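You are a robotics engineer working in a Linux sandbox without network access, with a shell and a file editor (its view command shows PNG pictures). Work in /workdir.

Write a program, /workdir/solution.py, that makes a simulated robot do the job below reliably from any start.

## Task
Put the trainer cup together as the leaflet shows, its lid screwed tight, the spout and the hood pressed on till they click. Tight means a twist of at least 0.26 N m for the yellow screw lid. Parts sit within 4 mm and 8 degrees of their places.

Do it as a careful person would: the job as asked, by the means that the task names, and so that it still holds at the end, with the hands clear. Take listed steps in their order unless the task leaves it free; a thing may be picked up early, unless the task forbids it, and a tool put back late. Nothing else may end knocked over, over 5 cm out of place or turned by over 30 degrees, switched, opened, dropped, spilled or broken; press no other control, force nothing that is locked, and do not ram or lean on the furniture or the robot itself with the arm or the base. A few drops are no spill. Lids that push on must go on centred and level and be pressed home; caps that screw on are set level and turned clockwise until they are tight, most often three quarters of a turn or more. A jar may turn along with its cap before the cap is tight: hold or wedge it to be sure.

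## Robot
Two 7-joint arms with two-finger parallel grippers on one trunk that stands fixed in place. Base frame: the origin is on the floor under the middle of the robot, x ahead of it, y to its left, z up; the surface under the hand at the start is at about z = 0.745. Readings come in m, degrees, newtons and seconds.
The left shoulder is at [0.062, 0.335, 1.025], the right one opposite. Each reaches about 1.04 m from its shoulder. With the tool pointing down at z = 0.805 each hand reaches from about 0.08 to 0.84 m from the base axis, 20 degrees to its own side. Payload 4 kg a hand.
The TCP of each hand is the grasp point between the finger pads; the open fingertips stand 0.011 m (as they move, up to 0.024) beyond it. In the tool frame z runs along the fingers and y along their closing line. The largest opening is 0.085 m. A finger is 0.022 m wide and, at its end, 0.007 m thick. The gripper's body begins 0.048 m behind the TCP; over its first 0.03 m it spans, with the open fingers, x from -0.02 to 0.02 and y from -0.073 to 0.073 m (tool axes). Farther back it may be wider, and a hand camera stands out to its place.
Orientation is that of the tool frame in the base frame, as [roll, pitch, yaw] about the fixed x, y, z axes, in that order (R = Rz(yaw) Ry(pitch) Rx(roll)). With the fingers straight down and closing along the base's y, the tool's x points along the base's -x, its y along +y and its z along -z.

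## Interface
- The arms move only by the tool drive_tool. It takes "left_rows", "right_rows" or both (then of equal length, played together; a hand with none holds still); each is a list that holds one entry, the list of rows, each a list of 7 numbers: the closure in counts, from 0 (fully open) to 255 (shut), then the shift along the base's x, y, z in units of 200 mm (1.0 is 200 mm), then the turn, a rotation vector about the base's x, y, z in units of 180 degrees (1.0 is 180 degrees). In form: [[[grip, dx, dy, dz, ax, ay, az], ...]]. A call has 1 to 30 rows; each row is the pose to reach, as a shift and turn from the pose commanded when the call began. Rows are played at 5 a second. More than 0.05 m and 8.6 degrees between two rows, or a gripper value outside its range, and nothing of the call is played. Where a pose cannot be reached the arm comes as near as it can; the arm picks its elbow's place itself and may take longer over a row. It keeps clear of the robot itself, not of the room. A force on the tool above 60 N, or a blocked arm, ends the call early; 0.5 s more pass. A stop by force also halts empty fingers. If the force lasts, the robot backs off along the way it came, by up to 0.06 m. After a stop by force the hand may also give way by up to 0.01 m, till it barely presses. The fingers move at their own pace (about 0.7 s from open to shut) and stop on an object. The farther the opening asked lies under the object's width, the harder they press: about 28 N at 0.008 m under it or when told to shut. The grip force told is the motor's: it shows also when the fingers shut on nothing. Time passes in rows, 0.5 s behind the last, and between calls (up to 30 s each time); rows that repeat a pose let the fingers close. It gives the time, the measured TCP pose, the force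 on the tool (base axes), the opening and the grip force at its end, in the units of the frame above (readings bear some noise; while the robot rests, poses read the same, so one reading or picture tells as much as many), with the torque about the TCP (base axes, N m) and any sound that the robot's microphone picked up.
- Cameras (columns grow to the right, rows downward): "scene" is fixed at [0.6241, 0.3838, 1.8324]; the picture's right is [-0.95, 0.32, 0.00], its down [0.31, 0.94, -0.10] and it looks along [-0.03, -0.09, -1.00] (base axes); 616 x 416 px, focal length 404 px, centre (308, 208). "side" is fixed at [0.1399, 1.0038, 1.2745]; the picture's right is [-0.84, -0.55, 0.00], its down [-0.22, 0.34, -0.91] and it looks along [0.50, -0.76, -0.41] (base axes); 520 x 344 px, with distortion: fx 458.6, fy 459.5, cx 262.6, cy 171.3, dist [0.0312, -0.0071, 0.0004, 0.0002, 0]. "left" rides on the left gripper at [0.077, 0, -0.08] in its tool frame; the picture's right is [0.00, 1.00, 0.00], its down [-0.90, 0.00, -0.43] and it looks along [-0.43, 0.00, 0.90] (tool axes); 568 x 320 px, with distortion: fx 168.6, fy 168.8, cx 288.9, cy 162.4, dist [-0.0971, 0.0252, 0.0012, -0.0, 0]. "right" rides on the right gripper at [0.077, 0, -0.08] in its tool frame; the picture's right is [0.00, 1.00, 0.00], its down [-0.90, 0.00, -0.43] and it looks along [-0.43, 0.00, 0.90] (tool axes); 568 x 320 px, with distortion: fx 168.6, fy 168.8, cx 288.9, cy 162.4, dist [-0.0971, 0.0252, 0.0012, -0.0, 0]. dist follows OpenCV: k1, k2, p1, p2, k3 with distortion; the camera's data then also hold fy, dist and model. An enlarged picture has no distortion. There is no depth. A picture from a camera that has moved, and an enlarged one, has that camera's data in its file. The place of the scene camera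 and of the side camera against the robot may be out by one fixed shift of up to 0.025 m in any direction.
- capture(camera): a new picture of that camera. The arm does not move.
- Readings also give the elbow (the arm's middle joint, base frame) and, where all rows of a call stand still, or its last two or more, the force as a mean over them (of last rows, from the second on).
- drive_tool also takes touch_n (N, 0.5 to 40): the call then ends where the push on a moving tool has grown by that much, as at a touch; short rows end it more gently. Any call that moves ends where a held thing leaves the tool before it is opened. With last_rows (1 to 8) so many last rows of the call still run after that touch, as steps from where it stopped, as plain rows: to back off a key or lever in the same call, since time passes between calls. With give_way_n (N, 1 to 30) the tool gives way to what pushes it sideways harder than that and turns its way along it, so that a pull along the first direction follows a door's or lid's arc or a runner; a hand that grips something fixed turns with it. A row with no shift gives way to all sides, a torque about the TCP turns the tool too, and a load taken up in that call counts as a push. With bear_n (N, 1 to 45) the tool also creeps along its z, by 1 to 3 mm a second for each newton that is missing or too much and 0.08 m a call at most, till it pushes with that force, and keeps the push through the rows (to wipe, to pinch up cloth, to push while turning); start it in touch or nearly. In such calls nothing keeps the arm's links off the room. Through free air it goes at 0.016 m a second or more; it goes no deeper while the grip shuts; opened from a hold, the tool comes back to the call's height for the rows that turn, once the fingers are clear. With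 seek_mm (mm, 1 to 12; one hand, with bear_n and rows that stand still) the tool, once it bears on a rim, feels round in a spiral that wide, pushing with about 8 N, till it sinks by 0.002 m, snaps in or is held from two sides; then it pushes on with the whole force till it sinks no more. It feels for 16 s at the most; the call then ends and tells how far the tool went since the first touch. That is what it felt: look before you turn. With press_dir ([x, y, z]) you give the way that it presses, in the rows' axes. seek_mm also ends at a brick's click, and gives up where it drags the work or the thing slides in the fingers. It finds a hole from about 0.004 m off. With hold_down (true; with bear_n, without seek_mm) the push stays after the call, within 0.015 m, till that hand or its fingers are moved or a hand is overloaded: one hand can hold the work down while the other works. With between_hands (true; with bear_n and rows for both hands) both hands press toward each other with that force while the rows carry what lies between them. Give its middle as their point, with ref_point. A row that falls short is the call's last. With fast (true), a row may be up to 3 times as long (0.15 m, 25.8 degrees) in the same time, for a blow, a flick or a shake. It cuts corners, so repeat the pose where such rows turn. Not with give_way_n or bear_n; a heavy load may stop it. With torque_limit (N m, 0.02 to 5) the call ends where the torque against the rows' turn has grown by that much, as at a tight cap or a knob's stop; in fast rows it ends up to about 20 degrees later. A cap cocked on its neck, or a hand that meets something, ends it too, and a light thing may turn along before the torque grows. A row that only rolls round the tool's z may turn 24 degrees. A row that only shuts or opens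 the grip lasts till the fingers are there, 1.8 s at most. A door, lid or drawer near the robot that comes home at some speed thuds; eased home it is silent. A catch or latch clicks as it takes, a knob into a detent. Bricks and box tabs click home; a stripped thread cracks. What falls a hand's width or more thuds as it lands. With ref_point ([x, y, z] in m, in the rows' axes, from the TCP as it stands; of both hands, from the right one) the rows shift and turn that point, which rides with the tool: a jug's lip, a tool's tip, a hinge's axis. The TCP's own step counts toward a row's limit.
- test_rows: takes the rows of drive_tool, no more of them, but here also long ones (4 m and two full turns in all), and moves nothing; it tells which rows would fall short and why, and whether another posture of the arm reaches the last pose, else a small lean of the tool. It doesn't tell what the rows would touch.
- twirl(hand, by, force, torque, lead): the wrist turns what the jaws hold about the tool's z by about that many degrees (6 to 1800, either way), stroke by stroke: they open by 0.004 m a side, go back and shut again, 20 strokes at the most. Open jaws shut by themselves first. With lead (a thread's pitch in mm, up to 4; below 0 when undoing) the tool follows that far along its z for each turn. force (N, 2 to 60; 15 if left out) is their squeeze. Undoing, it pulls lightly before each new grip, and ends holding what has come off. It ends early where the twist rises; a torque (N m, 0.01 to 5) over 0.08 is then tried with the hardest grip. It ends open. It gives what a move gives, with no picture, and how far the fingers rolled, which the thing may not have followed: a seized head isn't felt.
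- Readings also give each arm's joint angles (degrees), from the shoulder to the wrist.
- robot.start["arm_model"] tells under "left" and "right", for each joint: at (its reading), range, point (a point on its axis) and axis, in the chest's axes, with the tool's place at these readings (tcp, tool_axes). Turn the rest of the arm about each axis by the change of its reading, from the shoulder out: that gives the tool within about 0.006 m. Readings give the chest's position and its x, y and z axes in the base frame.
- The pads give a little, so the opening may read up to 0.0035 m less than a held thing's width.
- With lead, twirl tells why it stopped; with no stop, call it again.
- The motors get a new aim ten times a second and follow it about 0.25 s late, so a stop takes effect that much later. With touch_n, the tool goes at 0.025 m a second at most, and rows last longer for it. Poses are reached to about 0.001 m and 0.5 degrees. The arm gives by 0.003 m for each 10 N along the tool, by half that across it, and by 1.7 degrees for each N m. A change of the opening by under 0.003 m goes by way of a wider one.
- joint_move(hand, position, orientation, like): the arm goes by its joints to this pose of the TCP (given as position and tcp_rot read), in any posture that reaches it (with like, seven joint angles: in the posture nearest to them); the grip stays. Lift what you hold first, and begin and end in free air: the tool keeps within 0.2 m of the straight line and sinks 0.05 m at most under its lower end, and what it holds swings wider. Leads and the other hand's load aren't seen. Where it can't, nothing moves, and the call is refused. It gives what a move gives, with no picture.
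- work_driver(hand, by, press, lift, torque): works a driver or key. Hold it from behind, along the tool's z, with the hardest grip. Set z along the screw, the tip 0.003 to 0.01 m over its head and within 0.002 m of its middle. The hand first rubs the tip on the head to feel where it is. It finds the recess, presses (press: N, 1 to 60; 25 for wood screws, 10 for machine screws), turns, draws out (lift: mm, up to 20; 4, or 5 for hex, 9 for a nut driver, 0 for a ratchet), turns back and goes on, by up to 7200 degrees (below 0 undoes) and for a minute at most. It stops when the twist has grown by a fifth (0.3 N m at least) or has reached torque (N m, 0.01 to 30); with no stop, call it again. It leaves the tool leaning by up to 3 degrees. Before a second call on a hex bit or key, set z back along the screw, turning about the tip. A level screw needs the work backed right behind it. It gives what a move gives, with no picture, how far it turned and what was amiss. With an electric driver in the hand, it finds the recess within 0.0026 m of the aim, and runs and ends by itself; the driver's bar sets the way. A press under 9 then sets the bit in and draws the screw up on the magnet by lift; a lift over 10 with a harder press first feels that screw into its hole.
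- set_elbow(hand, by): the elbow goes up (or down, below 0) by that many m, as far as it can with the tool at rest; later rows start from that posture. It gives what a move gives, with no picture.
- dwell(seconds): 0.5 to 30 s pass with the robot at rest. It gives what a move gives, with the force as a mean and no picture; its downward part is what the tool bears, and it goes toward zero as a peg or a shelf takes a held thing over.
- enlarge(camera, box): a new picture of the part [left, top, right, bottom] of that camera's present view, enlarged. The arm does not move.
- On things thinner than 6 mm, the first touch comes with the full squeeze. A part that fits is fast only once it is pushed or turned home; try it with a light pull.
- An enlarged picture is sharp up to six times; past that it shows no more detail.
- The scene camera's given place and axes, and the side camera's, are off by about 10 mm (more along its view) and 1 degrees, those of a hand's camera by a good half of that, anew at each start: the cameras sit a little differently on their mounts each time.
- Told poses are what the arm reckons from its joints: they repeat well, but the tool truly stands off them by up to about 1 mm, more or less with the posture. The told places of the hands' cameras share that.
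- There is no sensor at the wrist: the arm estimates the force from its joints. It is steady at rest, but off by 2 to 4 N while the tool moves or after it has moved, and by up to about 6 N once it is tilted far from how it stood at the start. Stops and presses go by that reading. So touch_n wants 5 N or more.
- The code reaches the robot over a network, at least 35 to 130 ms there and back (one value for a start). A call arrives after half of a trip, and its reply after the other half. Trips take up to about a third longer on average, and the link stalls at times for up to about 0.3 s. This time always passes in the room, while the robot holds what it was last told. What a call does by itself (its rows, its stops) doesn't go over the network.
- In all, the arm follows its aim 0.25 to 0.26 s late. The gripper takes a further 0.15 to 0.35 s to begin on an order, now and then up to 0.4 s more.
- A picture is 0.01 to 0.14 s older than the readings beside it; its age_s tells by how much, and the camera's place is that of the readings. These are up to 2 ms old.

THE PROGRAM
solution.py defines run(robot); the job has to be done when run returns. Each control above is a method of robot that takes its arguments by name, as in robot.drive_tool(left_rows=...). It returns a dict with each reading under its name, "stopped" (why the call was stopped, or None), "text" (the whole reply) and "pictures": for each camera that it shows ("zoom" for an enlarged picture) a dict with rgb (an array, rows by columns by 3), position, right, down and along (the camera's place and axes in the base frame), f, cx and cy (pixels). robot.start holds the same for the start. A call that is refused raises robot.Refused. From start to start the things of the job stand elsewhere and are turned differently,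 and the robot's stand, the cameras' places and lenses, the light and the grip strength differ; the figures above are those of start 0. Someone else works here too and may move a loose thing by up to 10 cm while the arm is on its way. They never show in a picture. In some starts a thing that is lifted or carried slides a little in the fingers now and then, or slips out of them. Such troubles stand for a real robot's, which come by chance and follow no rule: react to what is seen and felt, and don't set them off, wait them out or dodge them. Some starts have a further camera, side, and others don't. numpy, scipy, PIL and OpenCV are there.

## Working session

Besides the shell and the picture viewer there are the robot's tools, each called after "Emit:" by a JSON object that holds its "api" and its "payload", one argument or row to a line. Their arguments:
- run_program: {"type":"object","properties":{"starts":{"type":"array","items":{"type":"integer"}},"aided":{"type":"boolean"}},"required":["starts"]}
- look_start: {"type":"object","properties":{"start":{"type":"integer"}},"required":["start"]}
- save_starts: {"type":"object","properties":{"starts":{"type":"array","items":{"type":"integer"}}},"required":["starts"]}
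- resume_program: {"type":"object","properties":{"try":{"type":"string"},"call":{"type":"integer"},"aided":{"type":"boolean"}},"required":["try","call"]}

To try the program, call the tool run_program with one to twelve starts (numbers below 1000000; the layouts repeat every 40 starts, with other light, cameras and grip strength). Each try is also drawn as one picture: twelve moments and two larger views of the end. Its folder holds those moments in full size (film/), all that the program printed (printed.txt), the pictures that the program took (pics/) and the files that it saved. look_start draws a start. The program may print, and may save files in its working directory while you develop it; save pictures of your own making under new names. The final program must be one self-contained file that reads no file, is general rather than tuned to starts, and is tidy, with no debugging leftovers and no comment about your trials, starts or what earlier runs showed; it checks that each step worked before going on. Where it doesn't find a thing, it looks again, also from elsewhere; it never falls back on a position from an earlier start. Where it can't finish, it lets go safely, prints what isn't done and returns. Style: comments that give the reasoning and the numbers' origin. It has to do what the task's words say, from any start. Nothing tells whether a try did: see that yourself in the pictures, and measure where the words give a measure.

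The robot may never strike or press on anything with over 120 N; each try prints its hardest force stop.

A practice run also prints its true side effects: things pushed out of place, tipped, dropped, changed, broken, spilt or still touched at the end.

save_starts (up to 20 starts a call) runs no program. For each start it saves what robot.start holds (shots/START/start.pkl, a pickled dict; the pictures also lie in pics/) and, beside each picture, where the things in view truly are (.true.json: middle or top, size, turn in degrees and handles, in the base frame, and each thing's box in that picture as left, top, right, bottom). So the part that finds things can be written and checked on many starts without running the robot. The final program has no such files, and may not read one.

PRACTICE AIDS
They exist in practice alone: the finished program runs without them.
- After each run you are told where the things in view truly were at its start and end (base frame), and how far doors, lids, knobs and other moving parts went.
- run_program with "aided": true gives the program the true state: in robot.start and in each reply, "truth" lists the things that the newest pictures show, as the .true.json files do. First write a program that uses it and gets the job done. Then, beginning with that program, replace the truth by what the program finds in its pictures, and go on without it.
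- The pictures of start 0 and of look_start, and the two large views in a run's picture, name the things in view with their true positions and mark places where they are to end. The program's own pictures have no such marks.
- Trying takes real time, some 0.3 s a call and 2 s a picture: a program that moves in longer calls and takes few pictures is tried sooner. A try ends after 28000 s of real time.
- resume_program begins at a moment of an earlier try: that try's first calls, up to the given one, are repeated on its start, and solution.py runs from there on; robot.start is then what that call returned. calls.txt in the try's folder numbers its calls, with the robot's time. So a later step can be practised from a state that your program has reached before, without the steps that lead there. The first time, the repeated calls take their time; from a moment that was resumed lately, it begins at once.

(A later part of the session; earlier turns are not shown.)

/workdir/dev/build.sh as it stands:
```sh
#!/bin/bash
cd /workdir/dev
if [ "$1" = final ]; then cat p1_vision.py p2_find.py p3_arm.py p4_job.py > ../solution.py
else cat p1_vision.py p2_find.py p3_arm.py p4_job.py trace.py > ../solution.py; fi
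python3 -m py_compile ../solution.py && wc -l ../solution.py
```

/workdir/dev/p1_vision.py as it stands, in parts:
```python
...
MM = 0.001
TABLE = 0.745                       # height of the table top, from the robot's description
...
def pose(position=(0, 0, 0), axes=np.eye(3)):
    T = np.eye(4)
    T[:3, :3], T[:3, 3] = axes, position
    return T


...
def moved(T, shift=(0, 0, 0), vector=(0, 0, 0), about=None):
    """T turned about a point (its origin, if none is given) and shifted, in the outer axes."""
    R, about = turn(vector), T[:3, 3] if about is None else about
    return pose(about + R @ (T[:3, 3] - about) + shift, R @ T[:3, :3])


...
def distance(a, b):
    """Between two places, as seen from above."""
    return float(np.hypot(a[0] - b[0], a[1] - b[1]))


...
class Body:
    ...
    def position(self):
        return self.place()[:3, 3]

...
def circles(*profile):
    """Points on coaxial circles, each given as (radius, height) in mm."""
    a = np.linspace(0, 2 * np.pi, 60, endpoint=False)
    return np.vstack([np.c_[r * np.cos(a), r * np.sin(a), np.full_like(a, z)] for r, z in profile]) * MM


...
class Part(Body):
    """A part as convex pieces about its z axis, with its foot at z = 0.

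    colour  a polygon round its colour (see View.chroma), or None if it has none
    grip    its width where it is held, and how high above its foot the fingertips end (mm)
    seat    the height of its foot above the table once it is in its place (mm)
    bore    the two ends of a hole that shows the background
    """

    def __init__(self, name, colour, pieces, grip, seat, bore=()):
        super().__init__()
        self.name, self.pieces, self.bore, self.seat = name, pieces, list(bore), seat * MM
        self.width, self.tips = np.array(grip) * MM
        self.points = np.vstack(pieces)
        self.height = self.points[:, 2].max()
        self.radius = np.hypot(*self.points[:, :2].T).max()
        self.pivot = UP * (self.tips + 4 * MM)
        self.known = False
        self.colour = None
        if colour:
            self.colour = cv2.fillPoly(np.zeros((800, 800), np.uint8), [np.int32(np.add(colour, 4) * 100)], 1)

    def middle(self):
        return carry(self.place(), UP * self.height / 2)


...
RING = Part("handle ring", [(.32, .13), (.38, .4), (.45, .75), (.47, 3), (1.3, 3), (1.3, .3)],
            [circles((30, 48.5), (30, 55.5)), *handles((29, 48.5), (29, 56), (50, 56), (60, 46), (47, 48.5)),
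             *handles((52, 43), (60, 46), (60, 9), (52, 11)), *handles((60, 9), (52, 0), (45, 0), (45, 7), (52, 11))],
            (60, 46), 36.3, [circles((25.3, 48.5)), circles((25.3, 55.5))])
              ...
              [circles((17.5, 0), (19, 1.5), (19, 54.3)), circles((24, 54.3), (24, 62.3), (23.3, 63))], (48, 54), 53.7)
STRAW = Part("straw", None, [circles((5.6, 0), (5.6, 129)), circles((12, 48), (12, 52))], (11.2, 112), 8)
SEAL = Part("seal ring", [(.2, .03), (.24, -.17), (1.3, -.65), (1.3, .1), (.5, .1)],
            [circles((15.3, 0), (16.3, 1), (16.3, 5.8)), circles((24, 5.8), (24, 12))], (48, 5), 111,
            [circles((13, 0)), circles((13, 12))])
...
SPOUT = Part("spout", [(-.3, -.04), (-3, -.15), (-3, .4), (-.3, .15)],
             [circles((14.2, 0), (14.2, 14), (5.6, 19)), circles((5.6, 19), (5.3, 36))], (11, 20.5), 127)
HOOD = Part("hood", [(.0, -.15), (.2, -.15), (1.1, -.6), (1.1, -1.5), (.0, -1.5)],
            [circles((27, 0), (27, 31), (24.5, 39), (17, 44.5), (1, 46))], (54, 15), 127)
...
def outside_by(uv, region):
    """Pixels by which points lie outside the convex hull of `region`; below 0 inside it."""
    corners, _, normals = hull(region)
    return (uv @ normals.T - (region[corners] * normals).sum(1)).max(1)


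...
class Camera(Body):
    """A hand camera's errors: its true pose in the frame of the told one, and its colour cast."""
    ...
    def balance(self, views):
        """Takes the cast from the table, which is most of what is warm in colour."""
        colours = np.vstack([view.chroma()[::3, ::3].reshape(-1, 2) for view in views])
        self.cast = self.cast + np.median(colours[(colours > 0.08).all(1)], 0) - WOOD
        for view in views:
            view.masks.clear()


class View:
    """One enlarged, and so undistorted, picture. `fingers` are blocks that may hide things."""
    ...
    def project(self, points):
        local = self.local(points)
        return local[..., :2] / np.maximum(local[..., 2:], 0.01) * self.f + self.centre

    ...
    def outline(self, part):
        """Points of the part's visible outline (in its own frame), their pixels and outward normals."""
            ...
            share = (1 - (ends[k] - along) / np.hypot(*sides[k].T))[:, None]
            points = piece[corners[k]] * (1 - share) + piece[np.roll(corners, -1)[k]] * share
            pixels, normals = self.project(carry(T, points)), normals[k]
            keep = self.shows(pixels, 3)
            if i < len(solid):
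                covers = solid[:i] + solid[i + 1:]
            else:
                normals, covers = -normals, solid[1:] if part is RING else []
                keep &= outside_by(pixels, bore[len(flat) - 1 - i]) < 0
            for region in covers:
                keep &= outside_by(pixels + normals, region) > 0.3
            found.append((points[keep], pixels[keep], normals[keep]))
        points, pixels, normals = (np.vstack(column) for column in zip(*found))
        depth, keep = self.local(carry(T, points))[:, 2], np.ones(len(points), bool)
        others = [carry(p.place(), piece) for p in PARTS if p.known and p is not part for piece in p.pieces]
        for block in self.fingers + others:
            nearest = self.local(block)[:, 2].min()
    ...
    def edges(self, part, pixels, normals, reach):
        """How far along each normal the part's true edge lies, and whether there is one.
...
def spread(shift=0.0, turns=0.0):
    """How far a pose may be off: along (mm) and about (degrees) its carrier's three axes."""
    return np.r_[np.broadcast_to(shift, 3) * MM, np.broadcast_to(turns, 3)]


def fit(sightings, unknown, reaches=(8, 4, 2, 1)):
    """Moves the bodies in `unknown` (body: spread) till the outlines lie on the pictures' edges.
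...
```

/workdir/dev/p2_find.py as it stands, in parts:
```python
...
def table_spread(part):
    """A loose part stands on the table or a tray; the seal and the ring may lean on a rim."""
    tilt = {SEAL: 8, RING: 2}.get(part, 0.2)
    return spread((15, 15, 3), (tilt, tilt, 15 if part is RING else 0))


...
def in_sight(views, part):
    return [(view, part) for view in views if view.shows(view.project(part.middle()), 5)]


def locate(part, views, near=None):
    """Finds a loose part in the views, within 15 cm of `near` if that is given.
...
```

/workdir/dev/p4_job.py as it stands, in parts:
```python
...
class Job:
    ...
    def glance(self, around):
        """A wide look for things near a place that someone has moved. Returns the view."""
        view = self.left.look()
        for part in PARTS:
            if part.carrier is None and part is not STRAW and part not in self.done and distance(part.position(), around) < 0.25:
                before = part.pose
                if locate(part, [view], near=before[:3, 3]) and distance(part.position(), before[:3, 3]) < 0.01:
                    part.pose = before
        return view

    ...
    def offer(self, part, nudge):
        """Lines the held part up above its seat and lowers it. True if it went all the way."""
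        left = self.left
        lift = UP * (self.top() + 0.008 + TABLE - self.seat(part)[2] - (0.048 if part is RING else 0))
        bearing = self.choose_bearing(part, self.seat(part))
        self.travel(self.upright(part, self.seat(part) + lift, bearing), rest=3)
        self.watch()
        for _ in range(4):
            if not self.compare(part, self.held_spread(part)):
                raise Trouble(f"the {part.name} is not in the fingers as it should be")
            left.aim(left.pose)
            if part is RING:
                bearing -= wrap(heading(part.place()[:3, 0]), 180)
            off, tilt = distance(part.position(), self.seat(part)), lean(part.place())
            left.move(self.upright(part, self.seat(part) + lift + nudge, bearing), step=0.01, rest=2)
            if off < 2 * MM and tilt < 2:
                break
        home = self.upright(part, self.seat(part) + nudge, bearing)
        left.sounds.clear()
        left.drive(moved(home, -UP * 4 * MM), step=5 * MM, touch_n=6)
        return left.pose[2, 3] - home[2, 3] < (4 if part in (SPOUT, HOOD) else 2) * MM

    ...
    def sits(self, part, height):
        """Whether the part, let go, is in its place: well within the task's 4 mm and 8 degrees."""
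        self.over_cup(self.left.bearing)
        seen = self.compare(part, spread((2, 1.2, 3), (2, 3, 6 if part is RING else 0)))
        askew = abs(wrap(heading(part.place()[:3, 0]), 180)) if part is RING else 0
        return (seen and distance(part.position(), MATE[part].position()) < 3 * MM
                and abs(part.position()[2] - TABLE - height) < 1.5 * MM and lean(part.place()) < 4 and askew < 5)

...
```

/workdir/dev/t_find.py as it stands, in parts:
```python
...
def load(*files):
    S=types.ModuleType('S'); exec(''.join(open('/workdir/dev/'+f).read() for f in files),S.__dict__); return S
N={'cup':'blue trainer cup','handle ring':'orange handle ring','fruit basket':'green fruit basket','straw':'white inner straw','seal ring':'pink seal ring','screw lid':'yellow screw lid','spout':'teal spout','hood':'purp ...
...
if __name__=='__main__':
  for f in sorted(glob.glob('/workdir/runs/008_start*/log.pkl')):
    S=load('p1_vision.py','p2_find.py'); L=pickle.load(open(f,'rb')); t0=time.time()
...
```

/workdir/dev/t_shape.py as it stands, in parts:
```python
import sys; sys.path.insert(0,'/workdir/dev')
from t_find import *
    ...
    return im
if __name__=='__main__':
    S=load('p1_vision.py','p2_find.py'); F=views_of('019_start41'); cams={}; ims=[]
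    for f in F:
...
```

View /tmp/a.png

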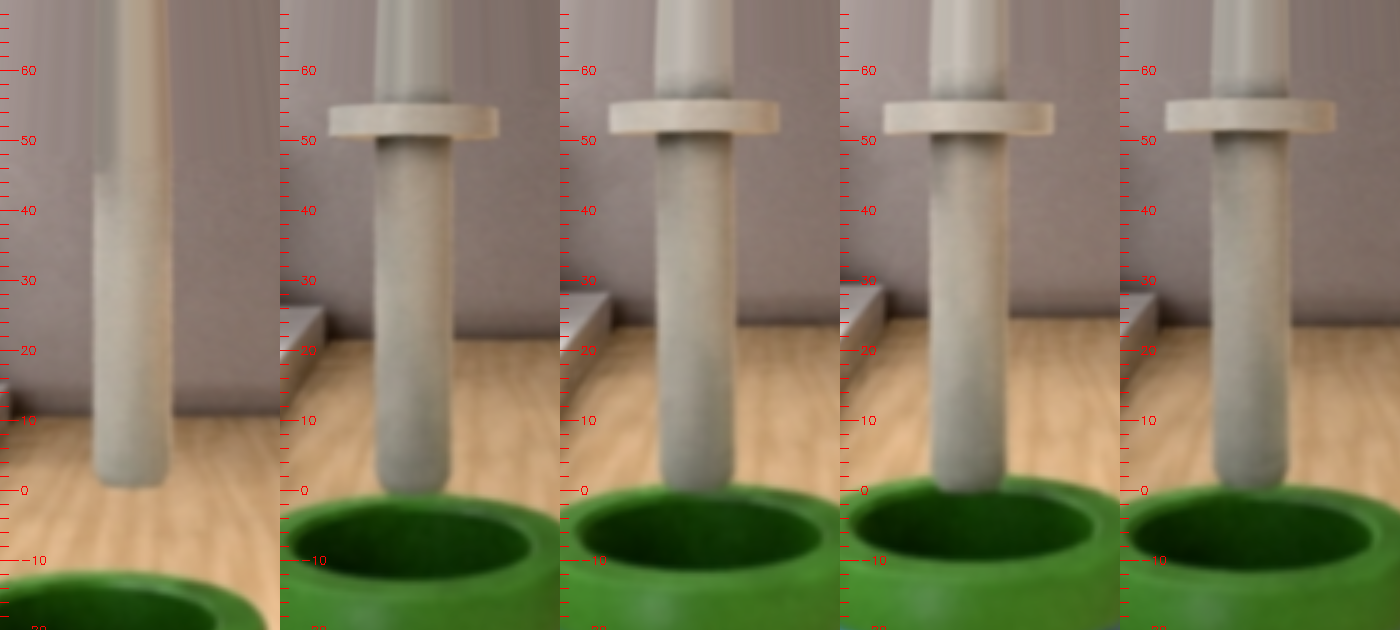

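```bash
cd /workdir && python3 - <<'E'
import re
p='dev/p1_vision.py'; s=open(p).read()
s=s.replace('''STRAW = Part("straw", None, [circles((5.6, 0), (5.6, 129)), circles((12, 48), (12, 52))], (11.2, 112), 8)''',
'''STRAW = Part("straw", None, [circles((4.2, 0), (5.6, 2), (5.6, 122), (4, 129)), circles((12, 51), (12, 55))],
             (11.2, 113), 7.5, [circles((4, 129))] * 2)''')
s=s.replace("keep &= outside_by(pixels, bore[len(flat) - 1 - i]) < 0","keep &= outside_by(pixels, bore[len(flat) - 1 - i]) < 0.1")
s=s.replace("    bore    the two ends of a hole that shows the background","    bore    the two ends of a hole, as far as one can see into it")
open(p,'w').write(s)
p='dev/p2_find.py'; s=open(p).read()
s=s.replace('''    """A loose part stands on the table or a tray; the seal and the ring may lean on a rim."""
    tilt = {SEAL: 8, RING: 2}.get(part, 0.2)
    return spread((15, 15, 3), (tilt, tilt, 15 if part is RING else 0))''','''    """A loose part stands on the table or a tray; the seal and the ring may lean on a rim."""
    tilt = {SEAL: 8, RING: 2}.get(part, 0.2)
    return spread((15, 15, 0 if part is STRAW else 3), (tilt, tilt, 15 if part is RING else 0))''')
open(p,'w').write(s)
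E
cat > dev/t_straw.py <<'E'
import sys; sys.path.insert(0,'/workdir/dev')
from t_shape import *
ims=[]
def overlay(S,view,parts):
    im=np.clip(view.rgb,0,255).astype('u1').copy()
    for part in parts:
        p,uv,n=view.outline(part); o,seen=view.edges(part,uv,n,4)
        for q,a,s in zip(uv,o,seen):
            cv2.circle(im,tuple(map(int,q*8)),6,(0,255,0) if s and abs(a)<1.2 else (255,255,0) if s and abs(a)<2.5 else (255,0,0),-1,cv2.LINE_AA,3)
    return im
if __name__=='__main__':
  rng=np.random.default_rng(0)
  for f in sorted(glob.glob('/workdir/runs/008_start*/log.pkl')):
    S=load('p1_vision.py','p2_find.py'); L=pickle.load(open(f,'rb'))
    cam=S.Camera(); views=[S.View(e['zoom'],cam,[]) for e in L if e['tag'].startswith('survey')]; cam.balance(views)
    ok=[p for p in S.PARTS if p is not S.STRAW and S.locate(p,views)]
    for p in ok: p.pose[2,3]=S.TABLE+.002
    S.fit([s for p in ok for s in S.in_sight(views,p)],{cam:S.spread(5,.5),**{p:S.table_spread(p) for p in ok}})
    S.locate(S.STRAW,views); p=S.STRAW; t=L[0]['truth'][N['straw']]; out=[(p.middle()-t['centre'])*1000]; P0=p.pose
    for e in L:
        if 'straw' in e['tag'] and 'zoom' in e:
            v=S.View(e['zoom'],cam,[])
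            for k in range(3):
                p.pose=S.moved(P0,np.r_[rng.normal(0,.002,2),0]); sh=S.fit([(v,p)],{p:S.table_spread(p)})
                out.append(np.r_[(p.middle()-t['centre'])[:2]*1000,sh[0]*10])
            uv=v.project(p.middle()).astype(int); im=cv2.copyMakeBorder(overlay(S,v,[p]),200,200,200,200,0)
            ims.append(im[uv[1]+50:uv[1]+350,uv[0]+100:uv[0]+300])
    print(f[-15:-8],*out)
  n=len(ims)//2; cv2.imwrite('/tmp/a.png',np.vstack([np.hstack(ims[:n][:7]),np.hstack(ims[n:2*n][:7])])[...,::-1])
E
python3 dev/t_straw.py
```

```text
start41 [0.8 3.  0.5] [2.  1.9 6.4] [2.  1.9 6.4] [2.1 2.  6.8]
start42 [ 4.3 -0.6  0.5] [ 3.9 -0.9  7.3] [ 3.8 -1.1  6.7] [ 3.8 -1.1  6.7]
start43 [1.7 2.8 0.5] [2.  2.  6.5] [2.  2.  6.4] [2.  2.  6.9]
start44 [ 3.9 -0.8  0.5] [ 2.8 -1.2  6. ] [ 2.8 -1.2  6. ] [ 2.7 -1.2  6. ]
start45 [3.3 2.  0.5] [2.8 0.3 7.6] [2.7 0.3 7.6] [2.8 0.3 8. ]
start47 [6.4 0.9 0.5] [6.5 0.3 7.3] [6.5 0.2 6.7] [6.5 0.2 6.7]
start48 [4.4 1.8 0.5] [3.6 0.9 7.6] [10.6  1.2  6. ] [3.5 0.9 7.8]
start51 [3.4 4.3 0.5] [3.2 3.3 8.2] [3.2 3.3 8.2] [7.8 7.5 4.9]
start53 [2.8 3.5 0.5] [5.3 3.1 6.7] [2.1 1.2 7.1] [2.2 1.4 7.3]
start60 [3.5 3.8 0.5] [2.6 2.2 7. ] [2.6 2.2 7. ] [2.6 2.2 7. ]
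start61 [5.9 0.3 0.5] [ 4.6 -0.7  7.5] [ 9.6 -0.7  6. ] [ 4.6 -0.7  7.5]
start67 [6.3 6.7 0.5] [10.6  9.6  4.4] [4.3 3.1 6. ] [6.6 4.3 6.2]
```

View /tmp/a.png

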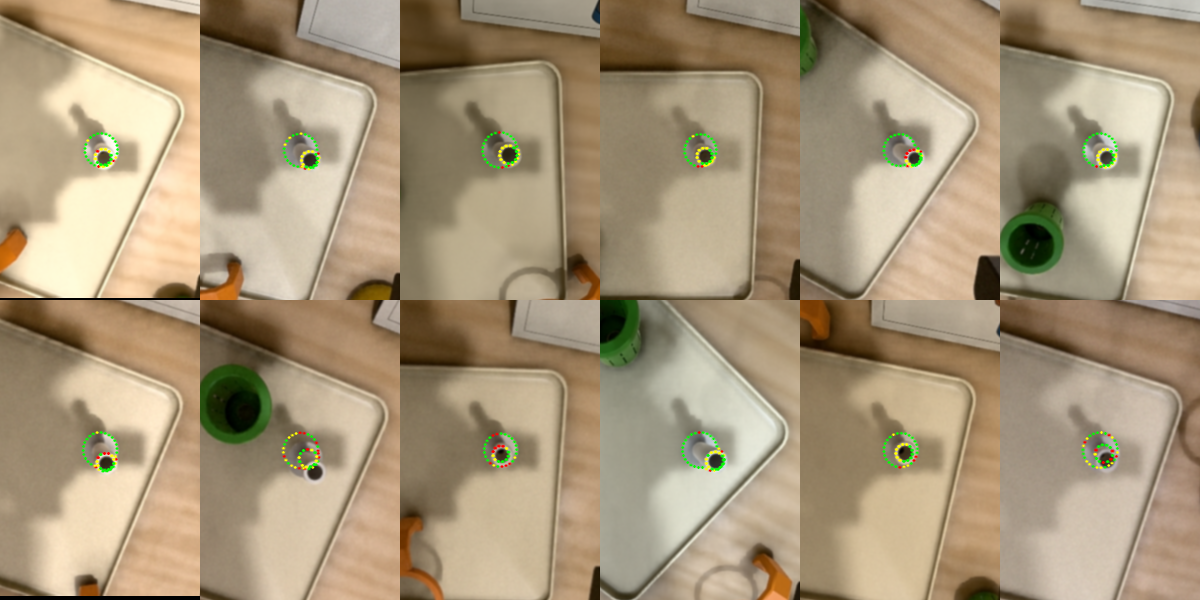

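```bash
cd /workdir && python3 - <<'E'
p='dev/p1_vision.py'; s=open(p).read()
s=s.replace("(5.6, 122), (4, 129))","(5.6, 122), (3.6, 129))").replace("[circles((4, 129))] * 2","[circles((3.6, 129))] * 2")
open(p,'w').write(s)
p='dev/p4_job.py'; s=open(p).read()
s=s.replace('''            if part.carrier is None and part is not STRAW and part not in self.done and distance(part.position(), around) < 0.25:
                before = part.pose
                if locate(part, [view], near=before[:3, 3]) and distance(part.position(), before[:3, 3]) < 0.01:
                    part.pose = before''','''            if part.carrier is None and part not in self.done and distance(part.position(), around) < (0.01 if part is STRAW else 0.25):
                before = part.pose
                if locate(part, [view], near=before[:3, 3]) and distance(part.position(), before[:3, 3]) < 0.01 and part is not STRAW:
                    part.pose = before''')
s=s.replace("< (4 if part in (SPOUT, HOOD) else 2) * MM","< {STRAW: 8, SPOUT: 4, HOOD: 4}.get(part, 2.5) * MM")
s=s.replace("abs(part.position()[2] - TABLE - height) < 1.5 * MM","abs(part.position()[2] - TABLE - height) < 2.5 * MM")
open(p,'w').write(s)
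E
python3 dev/t_straw.py; dev/build.sh
```

```text
start41 [0.8 3.6 0.5] [1.7 1.5 8.3] [1.7 1.5 8.3] [1.7 1.5 8.3]
start42 [ 4.2 -1.   0.5] [ 3.5 -1.5  7.9] [ 3.5 -1.5  8.1] [ 3.5 -1.4  8.1]
start43 [1.8 3.3 0.5] [1.9 1.6 8.5] [1.9 1.6 8.5] [1.9 1.6 8.7]
start44 [ 4.2 -0.8  0.5] [ 2.5 -1.5  8.7] [ 2.5 -1.5  8.7] [ 2.5 -1.5  8.7]
start45 [3.  2.2 0.5] [ 2.7 -0.1  9. ] [ 2.7 -0.1  9. ] [ 2.7 -0.1  9. ]
start47 [6.7 0.8 0.5] [ 6.3 -0.1  8.8] [ 6.3 -0.1  8.8] [ 6.3 -0.1  8.8]
start48 [4.4 1.6 0.5] [3.  0.4 8.7] [9.4 3.5 4.5] [3.  0.5 8.7]
start51 [3.3 4.3 0.5] [2.9 2.7 8.9] [2.9 2.7 8.9] [7.8 7.8 5.7]
start53 [2.7 4.4 0.5] [6.2 3.4 4.7] [1.8 0.8 8.8] [6.2 3.4 4.9]
start60 [3.4 3.7 0.5] [2.7 1.7 8.8] [2.7 1.7 8.8] [2.7 1.7 8.8]
start61 [6.1 0.3 0.5] [ 4.5 -1.   9.6] [11.2 -2.7  5.4] [ 4.5 -1.   9.6]
start67 [ -91.9 -268.1    0.5] [ -89.9 -261.5    7.2] [ -93.6 -274.3    6. ] [ -91.2 -265.7    7.3]
1212 ../solution.py
```

Emit:
{"api": "run_program", "payload": {
  "starts": [41,42,43,44],
  "aided": true
}}

```text
start 41: the program ran to its end; ended at 144 s after 94 calls; force stops 0; side effects: none; picture: runs/020_start41/film.png
truly, at the start (base frame, m): blue trainer cup middle [0.5, 0.177, 0.799], turned 129.0 degrees; orange handle ring middle [0.449, 0.526, 0.775], turned 132.0 degrees; green fruit basket middle [0.431, 0.314, 0.777], turned -128.0 degrees; white inner straw middle [0.579, 0.424, 0.813], turned 77.0 degrees; pink seal ring middle [0.43, 0.0, 0.753], turned 15.0 degrees; yellow screw lid middle [0.553, -0.116, 0.767], turned 50.0 degrees; teal spout middle [0.417, 0.15, 0.763], turned 75.0 degrees; purple hood middle [0.606, -0.03, 0.772], turned 90.0 degrees; white tray middle [0.561, 0.015, 0.751], turned -90.0 degrees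; cream tray middle [0.545, 0.478, 0.764], turned -103.0 degrees
truly, at the end (base frame, m): blue trainer cup middle [0.279, 0.211, 0.799], turned -2.0 degrees; orange handle ring middle [0.278, 0.211, 0.809], turned 180.0 degrees; green fruit basket middle [0.279, 0.211, 0.83], turned -124.0 degrees; white inner straw middle [0.279, 0.21, 0.817], turned 67.0 degrees; pink seal ring middle [0.43, 0.0, 0.753], turned 15.0 degrees; yellow screw lid middle [0.553, -0.116, 0.767], turned 50.0 degrees; teal spout middle [0.417, 0.15, 0.763], turned 75.0 degrees; purple hood middle [0.606, -0.03, 0.772], turned 90.0 degrees; white tray middle [0.561, 0.015, 0.751], turned -90.0 degrees; cream tray middle [0.545, 0.478, 0.764], turned -103.0 degrees
Not done: the straw does not sit right
real 190 cpu 7

start 42: the program ran to its end; ended at 158 s after 149 calls; force stops 0; side effects: none; picture: runs/020_start42/film.png
truly, at the start (base frame, m): blue trainer cup middle [0.562, 0.276, 0.799], turned -11.0 degrees; orange handle ring middle [0.504, 0.573, 0.775], turned 115.0 degrees; green fruit basket middle [0.714, 0.681, 0.777], turned 154.0 degrees; white inner straw middle [0.656, 0.5, 0.813], turned 90.0 degrees; pink seal ring middle [0.67, 0.331, 0.751], turned -55.0 degrees; yellow screw lid middle [0.519, 0.375, 0.767], turned -75.0 degrees; teal spout middle [0.606, -0.02, 0.763], turned -133.0 degrees; purple hood middle [0.552, 0.054, 0.772], turned 65.0 degrees; white tray middle [0.611, 0.115, 0.751], turned -90.0 degrees
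truly, at the end (base frame, m): blue trainer cup middle [0.291, 0.21, 0.799], turned -5.0 degrees; orange handle ring middle [0.291, 0.209, 0.809], turned 1.0 degrees; green fruit basket middle [0.714, 0.681, 0.777], turned 154.0 degrees; white inner straw middle [0.656, 0.5, 0.813], turned 90.0 degrees; pink seal ring middle [0.67, 0.331, 0.751], turned -55.0 degrees; yellow screw lid middle [0.519, 0.375, 0.767], turned -75.0 degrees; teal spout middle [0.606, -0.02, 0.763], turned -133.0 degrees; purple hood middle [0.552, 0.054, 0.772], turned 65.0 degrees; cream tray middle [0.611, 0.545, 0.764], turned -90.0 degrees; white tray middle [0.611, 0.115, 0.751], turned -90.0 degrees; trainer cup leaflet middle [0.836, 0.315, 0.878], turned -90.0 degrees
Not done: the fruit basket could not be picked up
real 232 cpu 10

start 43: the program ran to its end; ended at 146 s after 99 calls; force stops 0; side effects: none; picture: runs/020_start43/film.png
truly, at the start (base frame, m): blue trainer cup middle [0.512, 0.22, 0.799], turned -103.0 degrees; orange handle ring middle [0.463, 0.343, 0.773], turned 134.0 degrees; green fruit basket middle [0.554, 0.499, 0.78], turned 91.0 degrees; white inner straw middle [0.603, 0.401, 0.813], turned 102.0 degrees; pink seal ring middle [0.649, -0.113, 0.751], turned -162.0 degrees; yellow screw lid middle [0.546, -0.126, 0.767], turned 97.0 degrees; teal spout middle [0.415, 0.088, 0.763], turned 142.0 degrees; purple hood middle [0.626, 0.078, 0.772], turned -122.0 degrees; cream tray middle [0.55, 0.436, 0.764], turned -78.0 degrees; white tray middle [0.561, 0.015, 0.751], turned -78.0 degrees; trainer cup leaflet middle [0.794, 0.23, 0.878], turned -90.0 degrees
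truly, at the end (base frame, m): blue trainer cup middle [0.283, 0.209, 0.799], turned -1.0 degrees; orange handle ring middle [0.284, 0.209, 0.809], turned -180.0 degrees; green fruit basket middle [0.284, 0.209, 0.83], turned 73.0 degrees; white inner straw middle [0.283, 0.209, 0.817], turned 121.0 degrees; pink seal ring middle [0.649, -0.113, 0.751], turned -162.0 degrees; yellow screw lid middle [0.546, -0.126, 0.767], turned 97.0 degrees; teal spout middle [0.415, 0.088, 0.763], turned 142.0 degrees; purple hood middle [0.626, 0.078, 0.772], turned -122.0 degrees; white tray middle [0.561, 0.015, 0.751], turned -78.0 degrees; cream tray middle [0.55, 0.436, 0.764], turned -78.0 degrees
Not done: the straw does not sit right
real 191 cpu 7

start 44: the program ran to its end; ended at 53 s after 27 calls; force stops 0; side effects: none; picture: runs/020_start44/film.png
truly, at the start (base frame, m): blue trainer cup middle [0.653, 0.221, 0.799], turned -86.0 degrees; orange handle ring middle [0.59, 0.349, 0.773], turned 115.0 degrees; green fruit basket middle [0.596, 0.545, 0.78], turned -116.0 degrees; white inner straw middle [0.742, 0.446, 0.813], turned 100.0 degrees; pink seal ring middle [0.694, 0.301, 0.751], turned -46.0 degrees; yellow screw lid middle [0.686, -0.078, 0.767], turned -29.0 degrees; teal spout middle [0.783, 0.146, 0.767], turned 171.0 degrees; purple hood middle [0.567, 0.169, 0.768], turned 140.0 degrees
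truly, at the end (base frame, m): blue trainer cup middle [0.653, 0.221, 0.799], turned -86.0 degrees; orange handle ring middle [0.59, 0.349, 0.773], turned 115.0 degrees; green fruit basket middle [0.596, 0.545, 0.78], turned -116.0 degrees; white inner straw middle [0.742, 0.446, 0.813], turned 100.0 degrees; pink seal ring middle [0.694, 0.301, 0.751], turned -46.0 degrees; yellow screw lid middle [0.686, -0.078, 0.767], turned -29.0 degrees; teal spout middle [0.783, 0.146, 0.767], turned 171.0 degrees; purple hood middle [0.567, 0.169, 0.768], turned 140.0 degrees; white tray middle [0.711, 0.065, 0.751], turned -90.0 degrees
Not done: the handle ring is nowhere to be seen
real 56 cpu 3
```

```bash
cd /workdir && tail -22 runs/020_start41/trace.txt | cut -c1-200; echo; tail -12 runs/020_start43/trace.txt | cut -c1-200; echo; grep -n "" runs/020_start42/trace.txt | sed -n '/join fruit/,+32p' | cut -c1-200; echo; cat runs/020_start44/trace.txt | cut -c1-200
```

```text
 129.3 #85      . drive l 5  [580.3 423.6 937.1] o10.0 g31 F [ 0.2 -0.5 -0.5] q [-6 35  8 79 -5 67  5]  
 129.3 #85     < close_on True
 129.3 #85    > offer straw [0. 0. 0.]
 133.3 #86     . drive l 17  [ 281.8  210.4 1008.9] o10.0 g31 F [ 0.4 -0.2 -0.4] q [ 20  -5  -7 118  -1  66 -27]  
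 133.3 #88     FIT 20 st0.99 st0.99 cu0.44 cu0.00 ri0.60 ri0.85 ba0.97 ba0.97
 133.3 #88           straw [280.1 212.  871.8] lean 0.5 err[-0.5  0.7  0.3] tilt 0.5/0 held [ 0.6  0.3 20.2] [0.3 0.3]
 133.3 #88           cup [278.4 212.6 745.1] lean 0.0 err[-0.6  1.6  0.1] tilt 0.0/0 yaw 0.0/-2.0 
 133.3 #88          cam [ 4.3 -0.6 -1. ] [ 8.3 -5.4 -3.7]
 133.3 #88          cam [ 1.9 -1.5  3.9] [-0.4 -0.7  3.1]
 134.9 #89     . drive l 3  [ 279.8  211.1 1008.8] o10.0 g31 F [ 0.6 -0.6 -2.3] q [ 20  -6  -7 119  -1  66 -26]  
 140.7 #90     . drive l 25 {'touch_n': 6} [280.5 210.7 890.7] o10.0 g30 F [ 0.4 -0.4  0.5] q [ 21   7  -8 134   1  39 -29] stopped in row 25 (left hand): the force on the tool changed by as much as w
 140.7 #90    < offer np.True_
 142.3 #91    . drive l 2  [280.4 210.8 890.7] o25.2 g0 F [ 0.3 -0.4 -0.8] q [ 21   7  -8 134   1  39 -29]  
 142.3 #91    > sits straw 0.0075
 143.9 #92     . drive l 5  [277.9 212.7 927.6] o25.2 g0 F [ 0.2 -1.6 -0.4] q [ 20   2  -8 130   0  48 -29]  
 143.9 #94     FIT 21 st0.00 st0.96 cu0.14 cu0.00 ri0.47 ri0.54 ba0.00 ba0.99
 143.9 #94           straw [284.3 209.8 751.7] lean 3.5 err[ 1.4  0.5 -0.9] tilt 3.5/0 
 143.9 #94           cup [278.4 212.2 745.1] lean 0.0 err[-0.6  1.2  0.1] tilt 0.0/0 yaw 0.0/-2.0 
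 143.9 #94          cam [ 4.3 -0.5 -1.2] [ 7.1 -5.1 -5.4]
 143.9 #94          cam [ 2.  -1.3  3.7] [-1.3 -0.4  2.4]
 143.9 #94    < sits False
 143.9 #94   !  join Trouble('the straw does not sit right')

 142.5 #95     . drive l 25 {'touch_n': 6} [283.7 209.2 891.8] o10.8 g44 F [0.6 0.2 0.5] q [ 16   7 -13 133   3  39 -31] stopped in row 25 (left hand): the force on the tool changed by as much as was 
 142.5 #95    < offer np.True_
 144.1 #96    . drive l 2  [283.6 209.2 891.8] o25.6 g0 F [ 0.4  0.3 -0.7] q [ 16   7 -13 133   3  39 -31]  
 144.1 #96    > sits straw 0.0075
 145.7 #97     . drive l 5  [282.7 211.4 928.8] o25.2 g0 F [ 0.1 -0.2  0. ] q [ 15   2 -13 129   1  49 -28]  
 145.7 #99     FIT 22 st0.00 st0.98 cu0.28 cu0.00 ri0.46 ri0.60 ba0.13 ba0.99
 145.7 #99           straw [287.  208.2 751.6] lean 2.8 err[ 0.9 -0.2 -1. ] tilt 2.8/0 
 145.7 #99           cup [283.  211.  745.1] lean 0.0 err[0.  2.  0.1] tilt 0.0/0 yaw 0.0/-1.0 
 145.7 #99          cam [-4.7  0.8 11.5] [6.7 3.9 4.8]
 145.7 #99          cam [-9.1  1.  -1.1] [-1.9 -0.2 -3. ]
 145.7 #99    < sits False
 145.7 #99   !  join Trouble('the straw does not sit right')

227: 125.4 #107  > join fruit basket
228: 125.4 #107   > pick fruit basket
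229: 125.4 #107    > plan_grip fruit basket
230: 125.4 #107    < plan_grip [711. 679. 823.] b28 t20
231: 130.0 #108    . drive l 20  [648.9 609.9 913.2] o61.6 g0 F [-1.8  0.1  1.3] q [-175  -70  -85   72  -85   89   49]  ['left hand out of reach, approached as far as the arm can: row 15 (row 15: joi
232: 130.0 #109    locate fruit basket True [714.8 682.3 743.4] lean 0 err[ 0.8  1.3 -2.1] tilt 0.0/0
233: 130.0 #110    FIT 28 ba0.91
234: 130.0 #110          fruit basket [714.6 682.2 744.3] lean 0.1 err[ 0.6  1.2 -1.2] tilt 0.1/0 
235: 130.0 #110    > plan_grip fruit basket
236: 130.0 #110    < plan_grip [710. 680. 822.] b28 t20
237: 131.0 #111    . drive l 6  [650.9 609.8 913.5] o61.6 g0 F [-1.9 -0.4  0.6] q [-176  -70  -86   72  -85   89   49]  ['left hand out of reach, approached as far as the arm can: row 1 (row 1: joint 
238: 132.8 #112    . drive l 6 {'touch_n': 6} [650.9 609.8 896.3] o61.6 g0 F [-1.9 -0.1  2.1] q [-175  -72  -86   74  -86   87   50]  
239: 132.8 #112    > close_on fruit basket
240: 132.8 #113     FIT 29 ba0.93
241: 132.8 #113           fruit basket [714.8 682.4 743.9] lean 0.1 err[ 0.8  1.3 -1.6] tilt 0.1/0 
242: 132.8 #113    < close_on False
243: 134.1 #114    . drive l 3  [650.4 608.8 936.5] o61.6 g0 F [-1.7 -0.3  0.3] q [-175  -66  -88   71  -81   87   48]  ['left hand out of reach, approached as far as the arm can: row 3 (row 3: joint 
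244: 134.1 #114    > plan_grip fruit basket
245: 134.1 #114    < plan_grip [711. 680. 822.] b28 t20
246: 134.8 #115    . drive l 5  [650.3 606.9 955.9] o61.6 g0 F [ 0.1 -0.6  1.2] q [-176  -64  -89   69  -78   87   46]  ['left hand out of reach, approached as far as the arm can: row 1 (row 1: joint 
247: 134.8 #116    locate fruit basket True [714.8 681.6 744.6] lean 0 err[ 0.8  0.6 -0.9] tilt 0.0/0
248: 134.8 #117    FIT 30 ba0.85
249: 134.8 #117          fruit basket [714.8 682.1 743.4] lean 0.2 err[ 0.7  1.1 -2.1] tilt 0.2/0 
250: 134.8 #117    > plan_grip fruit basket
251: 134.8 #117    < plan_grip [711. 680. 821.] b28 t20
252: 135.8 #118    . drive l 6  [651.9 608.5 952.7] o61.9 g0 F [-1.7  0.2  2.6] q [-175  -64  -89   70  -78   86   46]  ['left hand out of reach, approached as far as the arm can: row 1 (row 1: joint 
253: 137.6 #119    . drive l 6 {'touch_n': 6} [651.9 608.9 935.6] o61.6 g0 F [-1.2 -1.   1.9] q [-175  -66  -90   71  -79   85   47]  
254: 137.6 #119    > close_on fruit basket
255: 137.6 #120     FIT 31 ba0.88
256: 137.6 #120           fruit basket [714.6 682.2 744. ] lean 0.2 err[ 0.6  1.1 -1.5] tilt 0.2/0 
257: 137.6 #120    < close_on False
258: 138.7 #121    . drive l 3  [653.1 606.4 966.2] o61.9 g0 F [-0.2 -0.3  0.3] q [-176  -63  -89   68  -78   87   46]  ['left hand out of reach, approached as far as the arm can: row 2 (row 2: joint 
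259: 138.7 #121    > plan_grip fruit basket

   0.0 #0    > explore
   4.8 #1     . drive r 21  [ 299.5 -349.4  999.7] o85.1 g0 F [ 1.4 -0.5 -1.2] q [ 22  -7  24 122   3  65  30]  
  10.1 #2     . drive l 24  [ 583.7  518.5 1044.4] o85.1 g0 F [-0.5  1.9 -1.2] q [-8 29 20 70 -9 75 -3]  
  12.7 #4     . drive l 10  [ 575.4  320.7 1044.9] o85.1 g0 F [-2.6  0.9 -1. ] q [ 8 23 10 79 -4 71  2]  
  15.4 #6     . drive l 10  [ 584.6  133.3 1044.7] o85.1 g0 F [ 0.   0.1 -1.4] q [21 29  2 68 -3 75 12]  
  18.6 #8     . drive l 13  [ 460.8  124.7 1044.6] o85.1 g0 F [ 1.3  0.5 -0.9] q [ 12  18 -13  86  -4  73  66]  
  18.6 #9     locate cup True [652.1 222.9 736.5] lean 0 err[-0.9  1.9 -8.5] tilt 0.1/0 yaw -0.0/-86.0
  18.6 #9     locate handle ring False [0. 0. 0.] lean 0 err[-590. -349. -745.] tilt 0.0/0 yaw 0.0/115.0
  18.6 #9     locate fruit basket True [594.6 544.3 743.6] lean 0 err[-1.4 -0.8 -4.9] tilt 0.0/0
  18.6 #9     locate seal ring True [693.1 301.3 740.7] lean 4 err[-1.3  0.6 -4.3] tilt 4.1/0
  18.6 #9     locate screw lid True [684.5 -74.9 736.4] lean 0 err[-1.5  3.1 -8.6] tilt 0.0/0
  18.6 #9     locate spout True [780.2 148.4 742. ] lean 0 err[-2.8  2.4 -7. ] tilt 0.0/0
  18.6 #9     locate hood True [566.  170.4 737.5] lean 0 err[-1.   1.4 -7.5] tilt 0.0/0
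  18.6 #9     FIT 1 cu0.97 cu0.74 cu1.00 cu0.91 ba0.71 ba0.78 ba0.73 ba0.25 ri0.72 ri1.00 ri0.82 ri0.00 li0.84 li0.91 li1.00 li0.85 sp0.83 sp1.00 sp0.93 sp1.00 ho0.67 ho0.95 ho0.94 ho0.89
  18.6 #9          cam [  1.5   3.  -12.5] [4.9 0.1 2.1]
  18.6 #9           cup [655.  219.8 744.9] lean 0.1 err[ 1.9 -1.3 -0.1] tilt 0.1/0 yaw -0.0/-86.0 
  18.6 #9           fruit basket [598.9 545.6 749.5] lean 0.0 err[2.9 0.6 1. ] tilt 0.0/0 
  18.6 #9           seal ring [698.2 299.  748.6] lean 9.9 err[ 3.2 -1.7  3.5] tilt 9.9/0 
  18.6 #9           screw lid [687.5 -82.5 744.1] lean 0.0 err[ 1.5 -4.4 -0.9] tilt 0.0/0 
  18.6 #9           spout [785.2 143.8 749.7] lean 0.1 err[ 2.2 -2.2  0.7] tilt 0.1/0 
  18.6 #9           hood [567.9 167.2 744.6] lean 0.0 err[ 0.9 -1.8 -0.4] tilt 0.0/0 
  18.6 #9     locate handle ring False [0. 0. 0.] lean 0 err[-590. -349. -745.] tilt 0.0/0 yaw 0.0/115.0
  18.6 #9     > search handle ring
  25.1 #10     . drive l 21  [ 584.   518.1 1044.9] o85.1 g0 F [ 0.1  0.6 -1.6] q [-8 29 19 69 -9 75 -4]  
  27.8 #12     . drive l 10  [ 575.   321.2 1044.7] o85.1 g0 F [-0.6  0.8 -2.5] q [ 8 23 12 78 -5 71  3]  
  30.4 #14     . drive l 10  [ 584.1  132.9 1044.5] o85.1 g0 F [-1.3  0.1 -1.1] q [20 29  1 68 -2 75 11]  
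  33.6 #16     . drive l 13  [ 460.8  125.4 1044.5] o85.1 g0 F [-1.1  0.  -0.7] q [ 11  18 -14  86  -3  73  65]  
  33.6 #17     locate handle ring False [0. 0. 0.] lean 0 err[-590. -349. -745.] tilt 0.0/0 yaw 0.0/115.0
  38.9 #18     . drive l 22  [ 653.7  655.2 1044.6] o85.1 g0 F [-1.2 -0.3 -3.5] q [-22  51  23  28 -17  94 -12]  
  42.4 #20     . drive l 14  [ 419.6  435.7 1044.5] o85.1 g0 F [-1.  -0.1 -1.1] q [ 20   9  35  99   3  72 -76]  
  46.4 #22     . drive l 17  [ 655.2  320.9 1044.6] o85.1 g0 F [-1.3 -0.6 -1.9] q [ 7 35 13 60 -8 79  4]  
  49.9 #24     . drive l 14  [ 635.8  -28.3 1044.2] o85.1 g0 F [-0.1  0.7 -0.5] q [32 51  3 27 -4 94  9]  
  52.9 #26     . drive l 12  [ 400.7   14.8 1044.9] o85.1 g0 F [-0.7  0.3 -2.5] q [ 31  18 -10  85  -3  71  50]  
  52.9 #27     locate handle ring False [0. 0. 0.] lean 0 err[-590. -349. -745.] tilt 0.0/0 yaw 0.0/115.0
  52.9 #27    !  search Trouble('the handle ring is nowhere to be seen')
  52.9 #27   !  explore Trouble('the handle ring is nowhere to be seen')
```

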